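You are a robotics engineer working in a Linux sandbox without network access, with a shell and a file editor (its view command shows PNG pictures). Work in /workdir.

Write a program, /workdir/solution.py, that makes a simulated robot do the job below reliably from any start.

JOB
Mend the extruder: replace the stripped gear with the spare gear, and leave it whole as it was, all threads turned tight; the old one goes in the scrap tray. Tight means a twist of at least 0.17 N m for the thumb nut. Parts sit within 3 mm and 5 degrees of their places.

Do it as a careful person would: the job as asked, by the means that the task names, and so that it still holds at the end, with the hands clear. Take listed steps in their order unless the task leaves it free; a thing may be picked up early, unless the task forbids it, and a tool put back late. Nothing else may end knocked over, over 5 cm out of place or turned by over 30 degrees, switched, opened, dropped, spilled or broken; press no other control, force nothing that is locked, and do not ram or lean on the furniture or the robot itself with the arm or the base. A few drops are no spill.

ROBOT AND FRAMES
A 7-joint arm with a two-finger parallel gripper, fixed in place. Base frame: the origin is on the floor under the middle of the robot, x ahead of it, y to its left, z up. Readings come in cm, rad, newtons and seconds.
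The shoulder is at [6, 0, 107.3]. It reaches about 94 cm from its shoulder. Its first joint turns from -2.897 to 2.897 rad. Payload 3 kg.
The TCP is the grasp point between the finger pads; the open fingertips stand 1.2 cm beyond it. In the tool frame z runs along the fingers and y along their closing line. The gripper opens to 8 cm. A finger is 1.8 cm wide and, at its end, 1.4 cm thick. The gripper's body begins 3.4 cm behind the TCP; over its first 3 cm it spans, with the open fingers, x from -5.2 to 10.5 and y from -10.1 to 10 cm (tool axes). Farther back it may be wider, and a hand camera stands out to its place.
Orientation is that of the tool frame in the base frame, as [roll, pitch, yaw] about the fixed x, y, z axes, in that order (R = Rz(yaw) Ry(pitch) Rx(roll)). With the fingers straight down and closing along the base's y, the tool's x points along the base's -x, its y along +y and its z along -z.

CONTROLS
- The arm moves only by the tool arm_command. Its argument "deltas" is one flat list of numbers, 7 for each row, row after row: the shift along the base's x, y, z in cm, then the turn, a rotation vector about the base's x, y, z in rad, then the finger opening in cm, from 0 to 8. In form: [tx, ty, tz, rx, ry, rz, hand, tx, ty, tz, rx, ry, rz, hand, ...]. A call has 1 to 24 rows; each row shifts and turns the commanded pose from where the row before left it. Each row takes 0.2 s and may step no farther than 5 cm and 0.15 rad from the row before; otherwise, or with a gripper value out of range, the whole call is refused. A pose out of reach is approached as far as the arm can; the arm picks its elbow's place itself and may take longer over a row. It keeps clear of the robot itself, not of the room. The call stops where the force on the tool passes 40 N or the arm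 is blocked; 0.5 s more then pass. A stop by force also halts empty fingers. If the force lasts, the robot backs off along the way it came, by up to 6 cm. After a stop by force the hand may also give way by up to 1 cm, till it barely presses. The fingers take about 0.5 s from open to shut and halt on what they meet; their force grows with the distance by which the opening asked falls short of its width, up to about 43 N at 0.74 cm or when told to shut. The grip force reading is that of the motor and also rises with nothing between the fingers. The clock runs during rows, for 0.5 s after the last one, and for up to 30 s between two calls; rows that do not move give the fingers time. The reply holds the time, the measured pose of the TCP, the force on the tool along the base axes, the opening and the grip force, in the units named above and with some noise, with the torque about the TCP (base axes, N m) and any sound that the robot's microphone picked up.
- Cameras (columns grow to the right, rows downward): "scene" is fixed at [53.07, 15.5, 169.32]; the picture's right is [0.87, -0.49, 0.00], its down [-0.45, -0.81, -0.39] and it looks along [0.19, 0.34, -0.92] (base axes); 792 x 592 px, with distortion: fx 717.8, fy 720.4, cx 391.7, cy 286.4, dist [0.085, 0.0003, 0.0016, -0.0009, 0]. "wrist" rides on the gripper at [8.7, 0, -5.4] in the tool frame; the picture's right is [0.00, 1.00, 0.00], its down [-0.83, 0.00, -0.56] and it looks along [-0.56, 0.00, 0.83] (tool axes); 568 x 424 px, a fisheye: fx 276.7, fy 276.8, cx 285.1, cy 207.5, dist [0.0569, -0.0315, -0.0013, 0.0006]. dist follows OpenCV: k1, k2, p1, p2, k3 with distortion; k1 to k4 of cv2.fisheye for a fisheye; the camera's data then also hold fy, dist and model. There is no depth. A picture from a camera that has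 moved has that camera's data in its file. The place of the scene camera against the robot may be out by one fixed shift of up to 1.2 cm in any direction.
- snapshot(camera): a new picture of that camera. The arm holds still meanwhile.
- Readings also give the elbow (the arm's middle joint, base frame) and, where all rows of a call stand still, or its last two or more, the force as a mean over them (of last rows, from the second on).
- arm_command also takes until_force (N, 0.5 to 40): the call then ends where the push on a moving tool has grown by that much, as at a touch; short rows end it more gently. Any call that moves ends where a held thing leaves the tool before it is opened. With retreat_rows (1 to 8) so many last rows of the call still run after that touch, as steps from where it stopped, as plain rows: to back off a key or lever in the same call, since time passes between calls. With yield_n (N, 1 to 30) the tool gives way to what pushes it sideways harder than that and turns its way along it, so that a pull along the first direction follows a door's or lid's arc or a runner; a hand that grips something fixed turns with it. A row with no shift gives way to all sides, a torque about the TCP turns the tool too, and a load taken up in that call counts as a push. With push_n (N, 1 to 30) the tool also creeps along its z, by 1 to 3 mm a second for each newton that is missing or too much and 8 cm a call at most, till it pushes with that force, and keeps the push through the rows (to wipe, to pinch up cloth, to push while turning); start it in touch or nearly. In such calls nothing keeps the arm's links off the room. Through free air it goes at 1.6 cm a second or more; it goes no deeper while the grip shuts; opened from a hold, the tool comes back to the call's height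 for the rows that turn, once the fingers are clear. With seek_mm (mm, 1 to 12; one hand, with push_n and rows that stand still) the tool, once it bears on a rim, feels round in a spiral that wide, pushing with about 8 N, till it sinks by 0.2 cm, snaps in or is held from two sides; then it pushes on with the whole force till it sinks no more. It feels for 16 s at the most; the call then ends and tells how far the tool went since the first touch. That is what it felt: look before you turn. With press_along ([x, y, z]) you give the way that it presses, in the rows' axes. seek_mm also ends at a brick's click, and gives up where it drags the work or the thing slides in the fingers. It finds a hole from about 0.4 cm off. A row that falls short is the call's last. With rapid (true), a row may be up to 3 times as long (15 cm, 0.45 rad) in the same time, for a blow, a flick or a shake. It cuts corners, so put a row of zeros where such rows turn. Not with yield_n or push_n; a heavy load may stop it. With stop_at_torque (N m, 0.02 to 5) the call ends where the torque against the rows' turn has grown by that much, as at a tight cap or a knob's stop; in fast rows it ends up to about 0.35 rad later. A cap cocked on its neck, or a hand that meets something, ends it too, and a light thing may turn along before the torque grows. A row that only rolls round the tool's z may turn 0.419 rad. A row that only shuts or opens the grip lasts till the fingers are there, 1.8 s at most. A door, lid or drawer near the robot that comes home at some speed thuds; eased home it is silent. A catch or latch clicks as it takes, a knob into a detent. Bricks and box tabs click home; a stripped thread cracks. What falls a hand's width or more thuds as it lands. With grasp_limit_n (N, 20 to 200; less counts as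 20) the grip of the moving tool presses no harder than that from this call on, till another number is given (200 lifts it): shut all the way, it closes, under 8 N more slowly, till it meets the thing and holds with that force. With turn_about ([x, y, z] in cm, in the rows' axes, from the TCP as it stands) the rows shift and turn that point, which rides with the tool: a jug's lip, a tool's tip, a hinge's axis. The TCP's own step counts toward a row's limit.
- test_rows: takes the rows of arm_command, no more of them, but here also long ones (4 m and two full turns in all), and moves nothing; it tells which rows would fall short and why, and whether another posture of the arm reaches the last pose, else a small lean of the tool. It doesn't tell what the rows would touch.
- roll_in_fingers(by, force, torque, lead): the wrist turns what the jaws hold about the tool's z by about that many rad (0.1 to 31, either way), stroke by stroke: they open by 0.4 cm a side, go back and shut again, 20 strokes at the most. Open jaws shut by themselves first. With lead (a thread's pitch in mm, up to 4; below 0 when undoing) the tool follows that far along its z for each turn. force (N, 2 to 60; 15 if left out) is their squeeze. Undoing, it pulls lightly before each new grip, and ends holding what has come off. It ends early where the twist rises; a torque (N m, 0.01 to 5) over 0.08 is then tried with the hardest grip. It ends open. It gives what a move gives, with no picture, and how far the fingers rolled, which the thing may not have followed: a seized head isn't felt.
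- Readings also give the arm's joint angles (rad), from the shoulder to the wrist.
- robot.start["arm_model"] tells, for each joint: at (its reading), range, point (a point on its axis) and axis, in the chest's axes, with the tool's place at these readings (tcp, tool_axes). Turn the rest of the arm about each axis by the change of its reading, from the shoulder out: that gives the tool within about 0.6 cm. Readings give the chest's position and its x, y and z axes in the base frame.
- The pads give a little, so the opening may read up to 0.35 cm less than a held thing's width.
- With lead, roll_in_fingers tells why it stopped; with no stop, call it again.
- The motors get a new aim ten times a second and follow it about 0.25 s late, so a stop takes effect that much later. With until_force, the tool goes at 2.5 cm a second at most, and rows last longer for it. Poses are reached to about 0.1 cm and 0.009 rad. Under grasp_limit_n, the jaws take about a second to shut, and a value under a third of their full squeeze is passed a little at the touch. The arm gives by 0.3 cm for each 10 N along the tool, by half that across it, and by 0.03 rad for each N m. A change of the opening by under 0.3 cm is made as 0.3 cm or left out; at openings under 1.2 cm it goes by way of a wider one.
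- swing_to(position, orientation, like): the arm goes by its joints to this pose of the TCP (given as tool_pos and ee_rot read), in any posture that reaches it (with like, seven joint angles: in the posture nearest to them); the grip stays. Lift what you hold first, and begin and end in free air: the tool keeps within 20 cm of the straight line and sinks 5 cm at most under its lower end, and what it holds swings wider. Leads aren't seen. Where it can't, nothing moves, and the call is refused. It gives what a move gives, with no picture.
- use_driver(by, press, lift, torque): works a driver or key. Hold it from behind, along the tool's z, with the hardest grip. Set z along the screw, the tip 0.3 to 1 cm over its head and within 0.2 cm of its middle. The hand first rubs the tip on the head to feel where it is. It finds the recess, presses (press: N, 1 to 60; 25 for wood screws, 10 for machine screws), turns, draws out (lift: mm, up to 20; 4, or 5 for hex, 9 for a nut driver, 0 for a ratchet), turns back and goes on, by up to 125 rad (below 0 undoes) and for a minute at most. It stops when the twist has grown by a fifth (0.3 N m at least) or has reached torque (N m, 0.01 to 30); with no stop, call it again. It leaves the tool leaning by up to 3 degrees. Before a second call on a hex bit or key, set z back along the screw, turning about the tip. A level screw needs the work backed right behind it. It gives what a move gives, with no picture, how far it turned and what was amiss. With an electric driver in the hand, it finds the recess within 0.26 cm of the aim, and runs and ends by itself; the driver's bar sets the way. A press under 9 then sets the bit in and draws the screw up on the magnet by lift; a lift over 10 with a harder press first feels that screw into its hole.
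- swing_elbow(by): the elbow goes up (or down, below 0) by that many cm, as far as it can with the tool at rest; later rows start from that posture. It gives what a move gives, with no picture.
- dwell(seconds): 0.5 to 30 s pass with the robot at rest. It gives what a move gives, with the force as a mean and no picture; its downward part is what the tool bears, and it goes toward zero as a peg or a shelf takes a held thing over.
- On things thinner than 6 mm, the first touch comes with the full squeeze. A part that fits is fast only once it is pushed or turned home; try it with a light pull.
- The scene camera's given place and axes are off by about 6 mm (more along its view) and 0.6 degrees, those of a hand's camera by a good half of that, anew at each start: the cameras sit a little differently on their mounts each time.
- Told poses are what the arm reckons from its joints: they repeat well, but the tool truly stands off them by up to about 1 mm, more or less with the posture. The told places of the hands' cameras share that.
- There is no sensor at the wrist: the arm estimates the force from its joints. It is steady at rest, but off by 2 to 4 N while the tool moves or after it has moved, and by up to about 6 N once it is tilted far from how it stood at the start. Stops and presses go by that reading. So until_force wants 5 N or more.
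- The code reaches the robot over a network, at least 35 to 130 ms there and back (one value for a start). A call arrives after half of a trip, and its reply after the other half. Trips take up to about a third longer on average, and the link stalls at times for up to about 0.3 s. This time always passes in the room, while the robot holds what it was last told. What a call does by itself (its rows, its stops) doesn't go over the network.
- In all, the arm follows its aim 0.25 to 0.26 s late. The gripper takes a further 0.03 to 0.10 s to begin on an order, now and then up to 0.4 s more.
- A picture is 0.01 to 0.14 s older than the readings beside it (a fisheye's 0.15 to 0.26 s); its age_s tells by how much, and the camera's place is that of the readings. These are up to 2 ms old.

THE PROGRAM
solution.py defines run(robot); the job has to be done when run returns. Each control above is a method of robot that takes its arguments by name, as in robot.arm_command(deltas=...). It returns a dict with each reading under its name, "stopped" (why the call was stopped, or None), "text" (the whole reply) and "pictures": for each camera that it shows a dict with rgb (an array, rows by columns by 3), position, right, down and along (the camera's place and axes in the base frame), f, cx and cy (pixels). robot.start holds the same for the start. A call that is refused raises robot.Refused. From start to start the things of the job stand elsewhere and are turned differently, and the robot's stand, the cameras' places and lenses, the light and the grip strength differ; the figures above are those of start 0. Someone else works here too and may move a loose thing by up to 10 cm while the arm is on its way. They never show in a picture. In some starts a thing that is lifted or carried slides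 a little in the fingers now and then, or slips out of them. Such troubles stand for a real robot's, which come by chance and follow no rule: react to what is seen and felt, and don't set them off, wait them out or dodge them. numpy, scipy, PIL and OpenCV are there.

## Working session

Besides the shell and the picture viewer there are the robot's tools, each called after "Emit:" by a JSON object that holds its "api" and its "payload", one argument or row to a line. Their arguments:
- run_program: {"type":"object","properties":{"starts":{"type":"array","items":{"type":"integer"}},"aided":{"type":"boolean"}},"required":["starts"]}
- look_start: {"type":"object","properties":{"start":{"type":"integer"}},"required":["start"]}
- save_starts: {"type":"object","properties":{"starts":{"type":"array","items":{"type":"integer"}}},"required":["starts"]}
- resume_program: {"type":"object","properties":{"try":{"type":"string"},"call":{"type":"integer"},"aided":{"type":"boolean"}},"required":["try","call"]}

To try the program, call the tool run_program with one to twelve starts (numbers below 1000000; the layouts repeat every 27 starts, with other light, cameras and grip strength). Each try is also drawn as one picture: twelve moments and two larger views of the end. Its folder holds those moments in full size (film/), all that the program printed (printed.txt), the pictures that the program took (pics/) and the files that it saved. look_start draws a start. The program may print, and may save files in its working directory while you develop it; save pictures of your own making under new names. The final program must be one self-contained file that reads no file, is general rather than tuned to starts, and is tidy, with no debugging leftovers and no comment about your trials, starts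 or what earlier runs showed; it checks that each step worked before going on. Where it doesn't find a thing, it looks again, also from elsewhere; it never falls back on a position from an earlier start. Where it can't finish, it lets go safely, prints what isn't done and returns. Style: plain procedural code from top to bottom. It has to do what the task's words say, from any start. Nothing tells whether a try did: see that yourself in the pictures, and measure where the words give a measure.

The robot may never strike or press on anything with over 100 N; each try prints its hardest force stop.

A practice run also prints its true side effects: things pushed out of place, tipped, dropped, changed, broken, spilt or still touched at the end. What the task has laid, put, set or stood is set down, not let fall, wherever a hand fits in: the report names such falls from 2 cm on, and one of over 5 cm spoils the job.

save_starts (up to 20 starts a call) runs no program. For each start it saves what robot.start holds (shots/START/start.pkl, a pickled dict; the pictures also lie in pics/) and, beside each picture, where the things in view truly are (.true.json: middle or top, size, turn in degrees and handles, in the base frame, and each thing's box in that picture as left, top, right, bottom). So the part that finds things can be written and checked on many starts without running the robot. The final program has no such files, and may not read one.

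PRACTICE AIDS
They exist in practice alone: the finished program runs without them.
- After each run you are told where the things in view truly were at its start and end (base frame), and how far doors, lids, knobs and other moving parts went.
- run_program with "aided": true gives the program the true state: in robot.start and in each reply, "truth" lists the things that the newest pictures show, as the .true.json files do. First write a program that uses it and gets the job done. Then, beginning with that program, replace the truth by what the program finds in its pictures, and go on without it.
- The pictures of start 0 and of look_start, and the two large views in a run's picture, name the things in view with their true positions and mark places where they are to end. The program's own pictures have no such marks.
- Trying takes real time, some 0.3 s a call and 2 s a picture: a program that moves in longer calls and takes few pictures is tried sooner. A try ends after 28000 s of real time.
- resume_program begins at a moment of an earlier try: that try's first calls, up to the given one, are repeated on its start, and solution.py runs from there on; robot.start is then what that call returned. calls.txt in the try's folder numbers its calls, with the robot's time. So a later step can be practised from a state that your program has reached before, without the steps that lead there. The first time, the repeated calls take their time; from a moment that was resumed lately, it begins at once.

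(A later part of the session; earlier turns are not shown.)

Emit:
{"api": "run_program", "payload": {
  "starts": [400,401,402,403,404,405,406,407,408,409,410,411],
  "aided": false
}}

```text
start 400: the program ran to its end; ended at 1268 s after 648 calls; force stops 0; side effects: none; picture: runs/034_start400/film.png
truly, at the start (base frame, cm): extruder stand middle [32.5, 64.8, 81.5], turned -2.0 degrees; motor pinion middle [28.7, 64.9, 82.5], turned -2.0 degrees; spare gear middle [54.1, 52.9, 77.0], turned 135.0 degrees; drive gear middle [35.0, 64.7, 82.8], turned -2.0 degrees; axle spacer middle [31.7, 64.8, 84.3], turned -2.0 degrees; thrust bearing middle [35.0, 64.7, 84.5], turned -2.0 degrees; gear cover middle [32.5, 64.8, 85.5], turned -2.0 degrees; thumb nut middle [26.1, 65.0, 86.6], turned -2.0 degrees; thumb nut middle [38.9, 64.5, 86.6], turned -2.0 degrees; stripped gear middle [31.7, 64.8, 82.6], turned -2.0 degrees; scrap tray top [16.0, 55.0, 76.4], turned 0.0 degrees; scrap tray middle [16.0, 55.0, 77.2], turned 0.0 degrees
truly, at the end (base frame, cm): extruder stand middle [32.5, 64.9, 81.5], turned -2.0 degrees; motor pinion middle [28.7, 65.0, 82.5], turned -2.0 degrees; spare gear middle [31.7, 64.9, 82.6], turned -1.0 degrees; drive gear middle [35.0, 64.9, 82.8], turned -2.0 degrees; gear cover middle [32.5, 64.9, 85.5], turned -1.0 degrees; thumb nut middle [26.1, 65.1, 86.6], turned 74.0 degrees; thumb nut middle [38.9, 64.7, 86.6], turned 144.0 degrees; stripped gear middle [16.8, 55.0, 77.4], turned 15.0 degrees; scrap tray top [16.0, 55.0, 76.4], turned 0.0 degrees; scrap tray middle [16.0, 55.0, 77.2], turned 0.0 degrees; orange filament spool middle [0.0, 59.0, 79.1], turned 15.0 degrees; tangled failed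 print middle [51.0, 72.5, 76.7], turned 0.0 degrees; extruder leaflet middle [27.5, 91.0, 89.3], turned 0.0 degrees; kitchen scale tare button middle [1.5, 76.4, 77.9], slid to -0.0 (shut 0.0, open 0.2)
truly, parts that move: kitchen scale tare button slides from 0 (shut) to 2 (open) mm: -0 at the start, -0 to -0 on the way, -0 at the end; bed up button slides from 0 (shut) to 2 (open) mm: -0 at the start, -0 to -0 on the way, -0 at the end; bed down button slides from 0 (shut) to 2 (open) mm: -0 at the start, -0 to -0 on the way, -0 at the end; motors free button slides from 0 (shut) to 2 (open) mm: -0 at the start, -0 to -0 on the way, -0 at the end; stop button slides from 0 (shut) to 2 (open) mm: -0 at the start, -0 to -0 on the way, -0 at the end; home button slides from 0 (shut) to 2 (open) mm: -0 at the start, -0 to -0 on the way, -0 at the end; heat button slides from 0 (shut) to 2 (open) mm: -0 at the start, -0 to -0 on the way, -0 at the end; fan dial turns from -60 (shut) to 60 (open) degrees: -60 at the start, -60 to -60 on the way, -60 at the end
Trying again: the spare gear has to be gripped anew.
The extruder is mended.

start 401: the program ran to its end; ended at 1447 s after 740 calls; force stops 0; side effects: none; picture: runs/034_start401/film.png
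truly, at the start (base frame, cm): extruder stand middle [53.2, 64.9, 81.5], turned -49.0 degrees; motor pinion middle [50.7, 67.8, 82.5], turned -49.0 degrees; spare gear middle [41.3, 61.8, 77.0], turned -179.0 degrees; drive gear middle [54.9, 63.0, 82.8], turned -49.0 degrees; gear cover middle [53.2, 64.9, 85.5], turned -49.0 degrees; thumb nut middle [49.0, 69.7, 86.6], turned -49.0 degrees; thumb nut middle [57.4, 60.1, 86.6], turned -49.0 degrees; stripped gear middle [52.7, 65.5, 82.6], turned -49.0 degrees; scrap tray top [32.5, 66.5, 76.4], turned -45.0 degrees
truly, at the end (base frame, cm): extruder stand middle [53.2, 64.7, 81.5], turned -49.0 degrees; motor pinion middle [50.7, 67.6, 82.5], turned -50.0 degrees; spare gear middle [52.7, 65.3, 82.6], turned -75.0 degrees; drive gear middle [54.8, 62.8, 82.8], turned -39.0 degrees; gear cover middle [53.2, 64.7, 85.5], turned -49.0 degrees; thumb nut middle [49.0, 69.6, 86.6], turned 28.0 degrees; thumb nut middle [57.4, 59.9, 86.6], turned 16.0 degrees; stripped gear middle [33.0, 66.0, 77.4], turned -30.0 degrees; scrap tray top [32.5, 66.5, 76.4], turned -45.0 degrees; scrap tray middle [32.5, 66.5, 77.2], turned -45.0 degrees; tangled failed print middle [69.6, 54.1, 76.7], turned -45.0 degrees
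truly, parts that move: bed down button slides from 0 (shut) to 2 (open) mm: -0 at the start, -0 to -0 on the way, -0 at the end; bed up button slides from 0 (shut) to 2 (open) mm: -0 at the start, -0 to -0 on the way, -0 at the end; motors free button slides from 0 (shut) to 2 (open) mm: -0 at the start, -0 to -0 on the way, -0 at the end; fan dial turns from -60 (shut) to 60 (open) degrees: -60 at the start, -60 to -60 on the way, -60 at the end; stop button slides from 0 (shut) to 2 (open) mm: -0 at the start, -0 to -0 on the way, -0 at the end; file dial turns from -30 (shut) to 30 (open) degrees: -30 at the start, -30 to -30 on the way, -30 at the end; home button slides from 0 (shut) to 2 (open) mm: -0 at the start, -0 to -0 on the way, -0 at the end; heat button slides from 0 (shut) to 2 (open) mm: -0 at the start, -0 to -0 on the way, -0 at the end
Trying again: the bearing has to be gripped anew.
Trying again: the cover slipped from the fingers.
The extruder is mended.

start 402: the program ran to its end; ended at 1163 s after 609 calls; force stops 0; side effects: none; picture: runs/034_start402/film.png
truly, at the start (base frame, cm): extruder stand middle [49.0, 57.6, 81.5], turned -92.0 degrees; motor pinion middle [49.1, 61.4, 82.5], turned -92.0 degrees; spare gear middle [61.2, 42.0, 77.0], turned 2.0 degrees; drive gear middle [48.9, 55.1, 82.8], turned -92.0 degrees; thrust bearing middle [48.9, 55.1, 84.5], turned -92.0 degrees; gear cover middle [49.0, 57.6, 85.5], turned -92.0 degrees; thumb nut middle [49.2, 64.0, 86.6], turned -92.0 degrees; thumb nut middle [48.8, 51.2, 86.6], turned -92.0 degrees; stripped gear middle [49.0, 58.4, 82.6], turned -92.0 degrees; scrap tray top [29.0, 62.9, 76.4], turned -45.0 degrees; scrap tray middle [29.0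, 62.9, 77.2], turned -45.0 degrees; orange filament spool middle [20.5, 77.1, 79.1], turned -30.0 degrees
truly, at the end (base frame, cm): extruder stand middle [48.6, 57.5, 81.5], turned -95.0 degrees; motor pinion middle [48.9, 61.3, 82.5], turned -95.0 degrees; spare gear middle [48.7, 58.3, 82.6], turned 48.0 degrees; drive gear middle [48.4, 55.0, 82.8], turned -83.0 degrees; gear cover middle [48.6, 57.5, 85.5], turned -95.0 degrees; thumb nut middle [49.1, 63.9, 86.6], turned -12.0 degrees; thumb nut middle [48.1, 51.1, 86.6], turned -61.0 degrees; stripped gear middle [29.5, 62.4, 77.4], turned -61.0 degrees; scrap tray top [29.0, 62.9, 76.4], turned -45.0 degrees; scrap tray middle [29.0, 62.9, 77.2], turned -45.0 degrees; tangled failed print middle [66.1, 50.6, 76.7], turned -45.0 degrees; bed up button middle [73.4, 52.8, 81.2], slid to -0.0 (shut 0.0, open 0.2); bed down button middle [75.6, 50.6, 81.2], slid to -0.0 (shut 0.0, open 0.2)
truly, parts that move: kitchen scale tare button slides from 0 (shut) to 2 (open) mm: -0 at the start, -0 to -0 on the way, -0 at the end; bed down button slides from 0 (shut) to 2 (open) mm: -0 at the start, -0 to -0 on the way, -0 at the end; bed up button slides from 0 (shut) to 2 (open) mm: -0 at the start, -0 to -0 on the way, -0 at the end; motors free button slides from 0 (shut) to 2 (open) mm: -0 at the start, -0 to -0 on the way, -0 at the end; fan dial turns from -60 (shut) to 60 (open) degrees: -60 at the start, -60 to -60 on the way, -60 at the end; stop button slides from 0 (shut) to 2 (open) mm: -0 at the start, -0 to -0 on the way, -0 at the end; file dial turns from -30 (shut) to 30 (open) degrees: -30 at the start, -30 to -30 on the way, -30 at the end; home button slides from 0 (shut) to 2 (open) mm: -0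 at the start, -0 to -0 on the way, -0 at the end
Trying again: the fingers did not get hold of the spare gear.
Trying again: the spare gear slipped from the fingers.
The extruder is mended.

start 403: the program ran to its end; ended at 1247 s after 617 calls; force stops 0; side effects: none; picture: runs/034_start403/film.png
truly, at the start (base frame, cm): extruder stand middle [51.2, 37.1, 81.5], turned 3.0 degrees; motor pinion middle [47.4, 36.9, 82.5], turned 3.0 degrees; spare gear middle [64.1, 50.7, 77.0], turned -132.0 degrees; drive gear middle [53.7, 37.2, 82.8], turned 3.0 degrees; gear cover middle [51.2, 37.1, 85.5], turned 3.0 degrees; thumb nut middle [44.8, 36.8, 86.6], turned 3.0 degrees; thumb nut middle [57.6, 37.4, 86.6], turned 3.0 degrees; stripped gear middle [50.4, 37.1, 82.6], turned 3.0 degrees; scrap tray top [41.8, 53.0, 76.4], turned 49.0 degrees; scrap tray middle [41.8, 53.0, 77.2], turned 49.0 degrees; orange filament spool middle [15.0, 44.0, 79.1], turned 15.0 degrees; tangled failed print middle [66.0, 57.5, 76.7], turned 0.0 degrees
truly, at the end (base frame, cm): extruder stand middle [51.2, 36.9, 81.5], turned 4.0 degrees; motor pinion middle [47.4, 36.6, 82.5], turned 5.0 degrees; spare gear middle [50.4, 36.8, 82.6], turned 4.0 degrees; drive gear middle [53.7, 37.1, 82.8], turned 5.0 degrees; gear cover middle [51.2, 36.9, 85.5], turned 4.0 degrees; thumb nut middle [44.8, 36.4, 86.6], turned 69.0 degrees; thumb nut middle [57.6, 37.4, 86.6], turned -179.0 degrees; stripped gear middle [41.8, 53.0, 77.4], turned 64.0 degrees; scrap tray top [41.8, 53.0, 76.4], turned 49.0 degrees; scrap tray middle [41.8, 53.0, 77.2], turned 49.0 degrees; tangled failed print middle [66.0, 57.5, 76.7], turned 0.0 degrees; bed up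 button middle [69.6, 64.2, 81.2], slid to -0.0 (shut 0.0, open 0.2); orange filament spool middle [15.0, 44.0, 79.1], turned 15.0 degrees; bed down button middle [72.8, 64.2, 81.2], slid to -0.0 (shut 0.0, open 0.2); extruder leaflet middle [42.9, 75.3, 89.3], turned -2.0 degrees
truly, parts that move: kitchen scale tare button slides from 0 (shut) to 2 (open) mm: -0 at the start, -0 to -0 on the way, -0 at the end; bed up button slides from 0 (shut) to 2 (open) mm: -0 at the start, -0 to -0 on the way, -0 at the end; bed down button slides from 0 (shut) to 2 (open) mm: -0 at the start, -0 to -0 on the way, -0 at the end; motors free button slides from 0 (shut) to 2 (open) mm: -0 at the start, -0 to -0 on the way, -0 at the end; stop button slides from 0 (shut) to 2 (open) mm: -0 at the start, -0 to -0 on the way, -0 at the end; fan dial turns from -60 (shut) to 60 (open) degrees: -60 at the start, -60 to -60 on the way, -60 at the end; home button slides from 0 (shut) to 2 (open) mm: -0 at the start, -0 to -0 on the way, -0 at the end; heat button slides from 0 (shut) to 2 (open) mm: -0 at the start, -0 to -0 on the way, -0 at the end
Trying again: the fingers did not get hold of the bearing.
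Trying again: the bearing has to be gripped anew.
The extruder is mended.

start 404: the program ran to its end; ended at 1119 s after 561 calls; force stops 0; side effects: none; picture: runs/034_start404/film.png
truly, at the start (base frame, cm): extruder stand middle [63.7, 50.9, 81.5], turned -24.0 degrees; motor pinion middle [60.2, 52.4, 82.5], turned -24.0 degrees; spare gear middle [72.4, 34.9, 77.0], turned 78.0 degrees; drive gear middle [66.0, 49.9, 82.8], turned -24.0 degrees; gear cover middle [63.7, 50.9, 85.5], turned -24.0 degrees; thumb nut middle [57.9, 53.5, 86.6], turned -24.0 degrees; thumb nut middle [69.6, 48.3, 86.6], turned -24.0 degrees; stripped gear middle [63.0, 51.2, 82.6], turned -24.0 degrees; scrap tray top [46.6, 66.5, 76.4], turned -45.0 degrees; scrap tray middle [46.6, 66.5, 77.2], turned -45.0 degrees
truly, at the end (base frame, cm): extruder stand middle [63.6, 50.3, 81.5], turned -27.0 degrees; motor pinion middle [60.2, 52.0, 82.5], turned -26.0 degrees; spare gear middle [62.9, 50.7, 82.6], turned -179.0 degrees; drive gear middle [65.8, 49.2, 82.8], turned -4.0 degrees; gear cover middle [63.6, 50.3, 85.5], turned -26.0 degrees; thumb nut middle [57.8, 53.2, 86.6], turned 41.0 degrees; thumb nut middle [69.3, 47.5, 86.6], turned -4.0 degrees; stripped gear middle [46.6, 65.3, 77.4], turned -60.0 degrees; scrap tray top [46.6, 66.5, 76.4], turned -45.0 degrees; scrap tray middle [46.6, 66.5, 77.2], turned -45.0 degrees
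truly, parts that move: bed up button slides from 0 (shut) to 2 (open) mm: -0 at the start, -0 to -0 on the way, -0 at the end; bed down button slides from 0 (shut) to 2 (open) mm: -0 at the start, -0 to -0 on the way, -0 at the end; motors free button slides from 0 (shut) to 2 (open) mm: -0 at the start, -0 to -0 on the way, -0 at the end; stop button slides from 0 (shut) to 2 (open) mm: -0 at the start, -0 to -0 on the way, -0 at the end; fan dial turns from -60 (shut) to 60 (open) degrees: -60 at the start, -60 to -60 on the way, -60 at the end; home button slides from 0 (shut) to 2 (open) mm: -0 at the start, -0 to -0 on the way, -0 at the end; kitchen scale tare button slides from 0 (shut) to 2 (open) mm: -0 at the start, -0 to -0 on the way, -0 at the end; file dial turns from -30 (shut) to 30 (open) degrees: -30 at the start, -30 to -30 on the way, -30 at the end
Trying again: the stripped gear sticks on its way up.
The extruder is mended.

start 405: the program ran to its end; ended at 1333 s after 679 calls; force stops 0; side effects: none; picture: runs/034_start405/film.png
truly, at the start (base frame, cm): extruder stand middle [67.7, 40.4, 81.5], turned -51.0 degrees; motor pinion middle [65.3, 43.3, 82.5], turned -51.0 degrees; spare gear middle [84.4, 35.4, 77.0], turned -51.0 degrees; drive gear middle [69.3, 38.4, 82.8], turned -51.0 degrees; axle spacer middle [67.2, 41.0, 84.3], turned -51.0 degrees; thrust bearing middle [69.3, 38.4, 84.5], turned -51.0 degrees; gear cover middle [67.7, 40.4, 85.5], turned -51.0 degrees; thumb nut middle [63.6, 45.4, 86.6], turned -51.0 degrees; thumb nut middle [71.7, 35.5, 86.6], turned -51.0 degrees; stripped gear middle [67.2, 41.0, 82.6], turned -51.0 degrees; scrap tray top [56.0, 56.7, 76.4], turned -169.0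 degrees
truly, at the end (base frame, cm): extruder stand middle [67.6, 40.4, 81.5], turned -50.0 degrees; motor pinion middle [65.2, 43.3, 82.5], turned -20.0 degrees; spare gear middle [67.2, 41.0, 82.6], turned -51.0 degrees; drive gear middle [69.3, 38.4, 82.8], turned -50.0 degrees; gear cover middle [67.7, 40.4, 85.5], turned -50.0 degrees; thumb nut middle [63.5, 45.3, 86.6], turned 10.0 degrees; thumb nut middle [71.8, 35.5, 86.6], turned 13.0 degrees; stripped gear middle [56.0, 56.7, 77.4], turned -4.0 degrees; scrap tray top [56.0, 56.7, 76.4], turned -169.0 degrees; scrap tray middle [56.0, 56.7, 77.2], turned -169.0 degrees
truly, parts that move: kitchen scale tare button slides from 0 (shut) to 2 (open) mm: -0 at the start, -0 to -0 on the way, -0 at the end; bed up button slides from 0 (shut) to 2 (open) mm: -0 at the start, -0 to -0 on the way, -0 at the end; bed down button slides from 0 (shut) to 2 (open) mm: -0 at the start, -0 to -0 on the way, -0 at the end; motors free button slides from 0 (shut) to 2 (open) mm: -0 at the start, -0 to -0 on the way, -0 at the end; stop button slides from 0 (shut) to 2 (open) mm: -0 at the start, -0 to -0 on the way, -0 at the end; home button slides from 0 (shut) to 2 (open) mm: -0 at the start, -0 to -0 on the way, -0 at the end; heat button slides from 0 (shut) to 2 (open) mm: -0 at the start, -0 to -0 on the way, -0 at the end; fan dial turns from -60 (shut) to 60 (open) degrees: -60 at the start, -60 to -60 on the way, -60 at the end
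Trying again: the spare gear has to be gripped anew.
The extruder is mended.

start 406: the program ran to its end; ended at 1216 s after 630 calls; force stops 0; side effects: none; picture: runs/034_start406/film.png
truly, at the start (base frame, cm): extruder stand middle [50.6, 49.6, 81.5], turned -23.0 degrees; motor pinion middle [47.1, 51.1, 82.5], turned -23.0 degrees; spare gear middle [62.1, 24.0, 77.0], turned 65.0 degrees; drive gear middle [53.0, 48.6, 82.8], turned -23.0 degrees; gear cover middle [50.6, 49.6, 85.5], turned -23.0 degrees; thumb nut middle [44.8, 52.2, 86.6], turned -23.0 degrees; thumb nut middle [56.5, 47.1, 86.6], turned -23.0 degrees; stripped gear middle [49.9, 49.9, 82.6], turned -23.0 degrees; scrap tray top [32.5, 59.4, 76.4], turned -45.0 degrees
truly, at the end (base frame, cm): extruder stand middle [50.5, 49.4, 81.5], turned -24.0 degrees; motor pinion middle [47.0, 51.0, 82.5], turned -31.0 degrees; spare gear middle [49.8, 49.7, 82.6], turned -110.0 degrees; drive gear middle [52.8, 48.4, 82.8], turned -36.0 degrees; gear cover middle [50.5, 49.4, 85.5], turned -24.0 degrees; thumb nut middle [44.7, 52.0, 86.6], turned 50.0 degrees; thumb nut middle [56.3, 46.8, 86.6], turned 37.0 degrees; stripped gear middle [32.0, 58.8, 77.4], turned -44.0 degrees; scrap tray top [32.5, 59.4, 76.4], turned -45.0 degrees; scrap tray middle [32.5, 59.4, 77.2], turned -45.0 degrees; tangled failed print middle [69.7, 47.0, 76.7], turned -45.0 degrees; bed up button middle [76.9, 49.2, 81.2], slid to -0.0 (shut 0.0, open 0.2); bed down button middle [79.2, 47.0, 81.2], slid to -0.0 (shut 0.0, open 0.2); extruder leaflet middle [64.3, 74.4, 89.3], turned -41.0 degrees
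truly, parts that move: kitchen scale tare button slides from 0 (shut) to 2 (open) mm: -0 at the start, -0 to -0 on the way, -0 at the end; bed down button slides from 0 (shut) to 2 (open) mm: -0 at the start, -0 to -0 on the way, -0 at the end; bed up button slides from 0 (shut) to 2 (open) mm: -0 at the start, -0 to -0 on the way, -0 at the end; motors free button slides from 0 (shut) to 2 (open) mm: -0 at the start, -0 to -0 on the way, -0 at the end; fan dial turns from -60 (shut) to 60 (open) degrees: -60 at the start, -60 to -60 on the way, -60 at the end; stop button slides from 0 (shut) to 2 (open) mm: -0 at the start, -0 to -0 on the way, -0 at the end; file dial turns from -30 (shut) to 30 (open) degrees: -30 at the start, -30 to -30 on the way, -30 at the end; home button slides from 0 (shut) to 2 (open) mm: -0 at the start, -0 to -0 on the way, -0 at the end
Trying again: the spare gear has to be gripped anew.
The extruder is mended.

start 407: the program ran to its end; ended at 1219 s after 618 calls; force stops 0; side effects: none; picture: runs/034_start407/film.png
truly, at the start (base frame, cm): extruder stand middle [24.3, 75.0, 81.5], turned -40.0 degrees; motor pinion middle [21.4, 77.5, 82.5], turned -40.0 degrees; spare gear middle [13.1, 60.0, 77.0], turned 175.0 degrees; drive gear middle [26.2, 73.3, 82.8], turned -40.0 degrees; gear cover middle [24.3, 75.0, 85.5], turned -40.0 degrees; thumb nut middle [19.4, 79.1, 86.6], turned -40.0 degrees; thumb nut middle [29.1, 70.8, 86.6], turned -40.0 degrees; stripped gear middle [23.7, 75.5, 82.6], turned -40.0 degrees; scrap tray top [0.7, 77.1, 76.4], turned -45.0 degrees; file dial middle [56.4, 54.7, 81.8], turned to -30.0 degrees (shut -30.0, open 30.0); fan dial middle [53.9, 57.3, 81.8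], turned to -60.0 degrees (shut -60.0, open 60.0); stop button middle [51.8, 60.2, 81.2], slid to -0.0 (shut 0.0, open 0.2); lamp switch middle [60.1, 58.6, 81.8], turned to -14.0 degrees (shut -14.0, open 14.0)
truly, at the end (base frame, cm): extruder stand middle [24.1, 74.6, 81.5], turned -40.0 degrees; motor pinion middle [21.2, 77.0, 82.5], turned -40.0 degrees; spare gear middle [23.5, 75.1, 82.6], turned -130.0 degrees; drive gear middle [26.1, 73.0, 82.8], turned -29.0 degrees; gear cover middle [24.1, 74.6, 85.5], turned -40.0 degrees; thumb nut middle [19.2, 78.7, 86.6], turned 29.0 degrees; thumb nut middle [29.1, 70.5, 86.6], turned 20.0 degrees; stripped gear middle [0.5, 77.0, 77.4], turned -45.0 degrees; scrap tray top [0.7, 77.1, 76.4], turned -45.0 degrees; tangled failed print middle [37.8, 64.7, 76.7], turned -45.0 degrees; bed up button middle [45.1, 66.9, 81.2], slid to -0.0 (shut 0.0, open 0.2); bed down button middle [47.3, 64.7, 81.2], slid to -0.0 (shut 0.0, open 0.2); motors free button middle [49.6, 62.4, 81.2], slid to -0.0 (shut 0.0, open 0.2); scrap tray middle [0.7, 77.1, 77.2], turned -45.0 degrees; stop button middle [51.8, 60.2, 81.2], slid to -0.0 (shut 0.0, open 0.2); home button middle [48.4, 70.1, 81.2], slid to -0.0 (shut 0.0, open 0.2)
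truly, parts that move: file dial turns from -30 (shut) to 30 (open) degrees: -30 at the start, -30 to -30 on the way, -30 at the end; fan dial turns from -60 (shut) to 60 (open) degrees: -60 at the start, -60 to -60 on the way, -60 at the end; stop button slides from 0 (shut) to 2 (open) mm: -0 at the start, -0 to -0 on the way, -0 at the end; lamp switch turns from -14 (shut) to 14 (open) degrees: -14 at the start, -14 to -14 on the way, -14 at the end; bed up button slides from 0 (shut) to 2 (open) mm: -0 at the start, -0 to -0 on the way, -0 at the end; bed down button slides from 0 (shut) to 2 (open) mm: -0 at the start, -0 to -0 on the way, -0 at the end; motors free button slides from 0 (shut) to 2 (open) mm: -0 at the start, -0 to -0 on the way, -0 at the end; print button slides from 0 (shut) to 2 (open) mm: -0 at the start, -0 to -0 on the way, -0 at the end
The extruder is mended.

start 408: the program ran to its end; ended at 1164 s after 571 calls; force stops 0; side effects: none; picture: runs/034_start408/film.png
truly, at the start (base frame, cm): extruder stand middle [39.3, 67.9, 81.5], turned -38.0 degrees; motor pinion middle [36.3, 70.3, 82.5], turned -38.0 degrees; spare gear middle [51.9, 41.7, 77.0], turned -159.0 degrees; drive gear middle [41.3, 66.4, 82.8], turned -38.0 degrees; gear cover middle [39.3, 67.9, 85.5], turned -38.0 degrees; thumb nut middle [34.3, 71.9, 86.6], turned -38.0 degrees; thumb nut middle [44.3, 64.0, 86.6], turned -38.0 degrees; stripped gear middle [38.7, 68.4, 82.6], turned -38.0 degrees; scrap tray top [28.5, 57.4, 76.4], turned -160.0 degrees
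truly, at the end (base frame, cm): extruder stand middle [39.2, 67.7, 81.5], turned -40.0 degrees; motor pinion middle [36.3, 70.1, 82.5], turned -40.0 degrees; spare gear middle [38.6, 68.2, 82.6], turned 52.0 degrees; drive gear middle [41.2, 66.1, 82.8], turned -40.0 degrees; gear cover middle [39.2, 67.7, 85.5], turned -40.0 degrees; thumb nut middle [34.3, 71.8, 86.6], turned 33.0 degrees; thumb nut middle [44.1, 63.6, 86.6], turned 58.0 degrees; stripped gear middle [28.6, 57.4, 77.4], turned -101.0 degrees; scrap tray top [28.5, 57.4, 76.4], turned -160.0 degrees; scrap tray middle [28.5, 57.4, 77.2], turned -160.0 degrees; tangled failed print middle [59.0, 57.7, 76.7], turned -45.0 degrees; bed up button middle [66.3, 59.8, 81.2], slid to -0.0 (shut 0.0, open 0.2)
truly, parts that move: bed down button slides from 0 (shut) to 2 (open) mm: -0 at the start, -0 to -0 on the way, -0 at the end; bed up button slides from 0 (shut) to 2 (open) mm: -0 at the start, -0 to -0 on the way, -0 at the end; motors free button slides from 0 (shut) to 2 (open) mm: -0 at the start, -0 to -0 on the way, -0 at the end; stop button slides from 0 (shut) to 2 (open) mm: -0 at the start, -0 to -0 on the way, -0 at the end; fan dial turns from -60 (shut) to 60 (open) degrees: -60 at the start, -60 to -60 on the way, -60 at the end; file dial turns from -30 (shut) to 30 (open) degrees: -30 at the start, -30 to -30 on the way, -30 at the end; home button slides from 0 (shut) to 2 (open) mm: -0 at the start, -0 to -0 on the way, -0 at the end; heat button slides from 0 (shut) to 2 (open) mm: -0 at the start, -0 to -0 on the way, -0 at the end
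The extruder is mended.

start 409: the program ran to its end; ended at 1282 s after 652 calls; force stops 0; side effects: none; picture: runs/034_start409/film.png
truly, at the start (base frame, cm): extruder stand middle [57.0, 58.2, 81.5], turned -42.0 degrees; motor pinion middle [54.2, 60.7, 82.5], turned -42.0 degrees; spare gear middle [63.7, 43.9, 77.0], turned -132.0 degrees; drive gear middle [58.9, 56.5, 82.8], turned -42.0 degrees; axle spacer middle [56.5, 58.7, 84.3], turned -42.0 degrees; gear cover middle [57.0, 58.2, 85.5], turned -42.0 degrees; thumb nut middle [52.3, 62.5, 86.6], turned -42.0 degrees; thumb nut middle [61.8, 53.9, 86.6], turned -42.0 degrees; stripped gear middle [56.5, 58.7, 82.6], turned -42.0 degrees; scrap tray top [39.6, 66.5, 76.4], turned -45.0 degrees
truly, at the end (base frame, cm): extruder stand middle [56.9, 58.1, 81.5], turned -43.0 degrees; motor pinion middle [54.2, 60.7, 82.5], turned -43.0 degrees; spare gear middle [56.4, 58.7, 82.6], turned -133.0 degrees; drive gear middle [58.8, 56.4, 82.8], turned 137.0 degrees; gear cover middle [56.9, 58.1, 85.5], turned -43.0 degrees; thumb nut middle [52.2, 62.5, 86.6], turned 19.0 degrees; thumb nut middle [61.6, 53.8, 86.6], turned 42.0 degrees; stripped gear middle [40.1, 65.9, 77.4], turned -45.0 degrees; scrap tray top [39.6, 66.5, 76.4], turned -45.0 degrees; scrap tray middle [39.6, 66.5, 77.2], turned -45.0 degrees
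truly, parts that move: bed down button slides from 0 (shut) to 2 (open) mm: -0 at the start, -0 to -0 on the way, -0 at the end; motors free button slides from 0 (shut) to 2 (open) mm: -0 at the start, -0 to -0 on the way, -0 at the end; bed up button slides from 0 (shut) to 2 (open) mm: -0 at the start, -0 to -0 on the way, -0 at the end; fan dial turns from -60 (shut) to 60 (open) degrees: -60 at the start, -60 to -60 on the way, -60 at the end; stop button slides from 0 (shut) to 2 (open) mm: -0 at the start, -0 to -0 on the way, -0 at the end; file dial turns from -30 (shut) to 30 (open) degrees: -30 at the start, -30 to -30 on the way, -30 at the end; home button slides from 0 (shut) to 2 (open) mm: -0 at the start, -0 to -0 on the way, -0 at the end; kitchen scale tare button slides from 0 (shut) to 2 (open) mm: -0 at the start, -0 to -0 on the way, -0 at the end
Trying again: the drive gear slipped from the fingers.
Trying again: the cover slipped from the fingers.
The extruder is mended.

start 410: the program ran to its end; ended at 1116 s after 544 calls; force stops 0; side effects: none; picture: runs/034_start410/film.png
truly, at the start (base frame, cm): extruder stand middle [74.1, 30.4, 81.5], turned -115.0 degrees; motor pinion middle [75.7, 33.9, 82.5], turned -115.0 degrees; spare gear middle [56.7, 28.1, 77.0], turned 148.0 degrees; drive gear middle [73.0, 28.1, 82.8], turned -115.0 degrees; gear cover middle [74.1, 30.4, 85.5], turned -115.0 degrees; thumb nut middle [76.9, 36.2, 86.6], turned -115.0 degrees; thumb nut middle [71.4, 24.6, 86.6], turned -115.0 degrees; stripped gear middle [74.4, 31.1, 82.6], turned -115.0 degrees; scrap tray top [60.0, 49.0, 76.4], turned -90.0 degrees
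truly, at the end (base frame, cm): extruder stand middle [73.9, 30.4, 81.5], turned -116.0 degrees; motor pinion middle [75.5, 33.8, 82.5], turned -116.0 degrees; spare gear middle [74.2, 31.1, 82.6], turned -116.0 degrees; drive gear middle [72.8, 28.1, 82.8], turned -116.0 degrees; gear cover middle [73.9, 30.4, 85.5], turned -116.0 degrees; thumb nut middle [76.7, 36.1, 86.6], turned -36.0 degrees; thumb nut middle [71.0, 24.6, 86.6], turned 167.0 degrees; stripped gear middle [59.3, 48.1, 77.4], turned -105.0 degrees; scrap tray top [60.0, 49.0, 76.4], turned -90.0 degrees; tangled failed print middle [77.5, 14.0, 76.7], turned -90.0 degrees; bed up button middle [84.2, 10.4, 81.2], slid to -0.0 (shut 0.0, open 0.2); scrap tray middle [60.0, 49.0, 77.2], turned -90.0 degrees; bed down button middle [84.2, 7.3, 81.2], slid to -0.0 (shut 0.0, open 0.2); motors free button middle [84.2, 4.1, 81.2], slid to -0.0 (shut 0.0, open 0.2); home button middle [88.8, 10.4, 81.2], slid to -0.0 (shut 0.0, open 0.2); stop button middle [84.2, 1.0, 81.2], slid to -0.0 (shut 0.0, open 0.2)
truly, parts that move: bed up button slides from 0 (shut) to 2 (open) mm: -0 at the start, -0 to -0 on the way, -0 at the end; bed down button slides from 0 (shut) to 2 (open) mm: -0 at the start, -0 to -0 on the way, -0 at the end; motors free button slides from 0 (shut) to 2 (open) mm: -0 at the start, -0 to -0 on the way, -0 at the end; fan dial turns from -60 (shut) to 60 (open) degrees: -60 at the start, -60 to -60 on the way, -60 at the end; stop button slides from 0 (shut) to 2 (open) mm: -0 at the start, -0 to -0 on the way, -0 at the end; file dial turns from -30 (shut) to 30 (open) degrees: -30 at the start, -30 to -30 on the way, -30 at the end; home button slides from 0 (shut) to 2 (open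) mm: -0 at the start, -0 to -0 on the way, -0 at the end; heat button slides from 0 (shut) to 2 (open) mm: -0 at the start, -0 to -0 on the way, -0 at the end
The extruder is mended.

start 411: the program ran to its end; ended at 1167 s after 590 calls; force stops 1, the hardest at 40 N; side effects: none; picture: runs/034_start411/film.png
truly, at the start (base frame, cm): extruder stand middle [51.7, 47.9, 81.5], turned 9.0 degrees; motor pinion middle [47.9, 47.3, 82.5], turned 9.0 degrees; spare gear middle [65.7, 39.6, 77.0], turned -110.0 degrees; drive gear middle [54.2, 48.3, 82.8], turned 9.0 degrees; gear cover middle [51.7, 47.9, 85.5], turned 9.0 degrees; thumb nut middle [45.4, 46.9, 86.6], turned 9.0 degrees; thumb nut middle [58.0, 48.9, 86.6], turned 9.0 degrees; stripped gear middle [50.9, 47.8, 82.6], turned 9.0 degrees; scrap tray top [32.5, 59.4, 76.4], turned -45.0 degrees; scrap tray middle [32.5, 59.4, 77.2], turned -45.0 degrees; orange filament spool middle [24.0, 73.5, 79.1], turned -30.0 degrees
truly, at the end (base frame, cm): extruder stand middle [51.7, 47.8, 81.5], turned 10.0 degrees; motor pinion middle [48.0, 47.1, 82.5], turned 9.0 degrees; spare gear middle [50.9, 47.7, 82.6], turned 102.0 degrees; drive gear middle [54.2, 48.3, 82.8], turned 10.0 degrees; gear cover middle [51.7, 47.8, 85.5], turned 10.0 degrees; thumb nut middle [45.4, 46.7, 86.6], turned 78.0 degrees; thumb nut middle [58.0, 49.0, 86.6], turned -1.0 degrees; stripped gear middle [33.1, 58.8, 77.4], turned 120.0 degrees; scrap tray top [32.5, 59.4, 76.4], turned -45.0 degrees; scrap tray middle [32.5, 59.4, 77.2], turned -45.0 degrees; tangled failed print middle [69.7, 47.0, 76.7], turned -45.0 degrees; bed up button middle [76.9, 49.2, 81.2], slid to -0.0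 (shut 0.0, open 0.2); bed down button middle [79.2, 47.0, 81.2], slid to -0.0 (shut 0.0, open 0.2); motors free button middle [81.4, 44.8, 81.2], slid to -0.0 (shut 0.0, open 0.2); home button middle [80.2, 52.5, 81.2], slid to -0.0 (shut 0.0, open 0.2)
truly, parts that move: kitchen scale tare button slides from 0 (shut) to 2 (open) mm: -0 at the start, -0 to -0 on the way, -0 at the end; motors free button slides from 0 (shut) to 2 (open) mm: -0 at the start, -0 to -0 on the way, -0 at the end; bed down button slides from 0 (shut) to 2 (open) mm: -0 at the start, -0 to -0 on the way, -0 at the end; fan dial turns from -60 (shut) to 60 (open) degrees: -60 at the start, -60 to -60 on the way, -60 at the end; stop button slides from 0 (shut) to 2 (open) mm: -0 at the start, -0 to -0 on the way, -0 at the end; bed up button slides from 0 (shut) to 2 (open) mm: -0 at the start, -0 to -0 on the way, -0 at the end; file dial turns from -30 (shut) to 30 (open) degrees: -30 at the start, -30 to -30 on the way, -30 at the end; home button slides from 0 (shut) to 2 (open) mm: -0 at the start, -0 to -0 on the way, -0 at the end
Trying again: the second nut slipped from the fingers.
The extruder is mended.
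```

View /workdir/runs/034_start409/film.png

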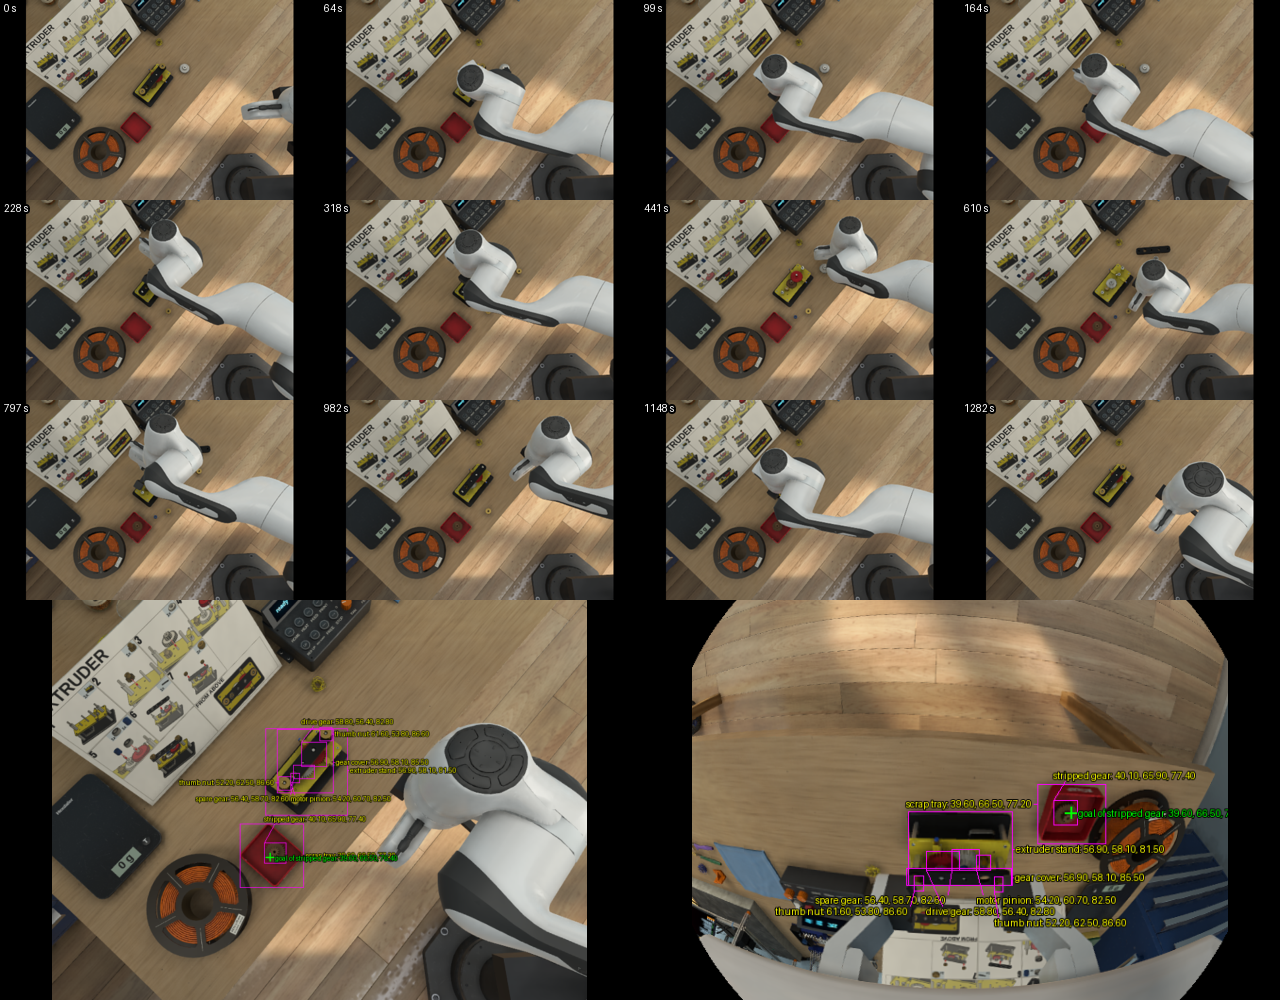

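```bash
cd /workdir && ls runs/034_start409 && ls runs/034_start409/pics | wc -l && tail -30 runs/034_start409/calls.txt | cut -c1-220; grep -n -i "stop" runs/034_start411/calls.txt | cut -c1-200 | head
```

```text
calls.txt
film
film.png
pics
printed.txt
solution.py
164
623 1205.5 s arm_command
624 1209.1 s arm_command
625 1212.1 s arm_command
626 1215.7 s arm_command
627 1218.9 s arm_command
628 1223.3 s arm_command
629 1224.3 s arm_command
630 1226.3 s arm_command
631 1228.8 s arm_command
632 1232.6 s arm_command
633 1235.6 s arm_command
634 1239.4 s arm_command
635 1241.6 s arm_command
636 1245.3 s arm_command
637 1247.5 s arm_command
638 1251.1 s arm_command
639 1252.2 s arm_command
640 1254.2 s arm_command
641 1256.1 s arm_command
642 1257.9 s arm_command
643 1264.2 s arm_command
644 1266.6 s arm_command
645 1267.9 s arm_command
646 1270.1 s arm_command
647 1272.7 s arm_command
648 1274.6 s arm_command
649 1276.9 s arm_command
650 1278.1 s arm_command
651 1279.7 s arm_command
652 1282.3 s arm_command
```

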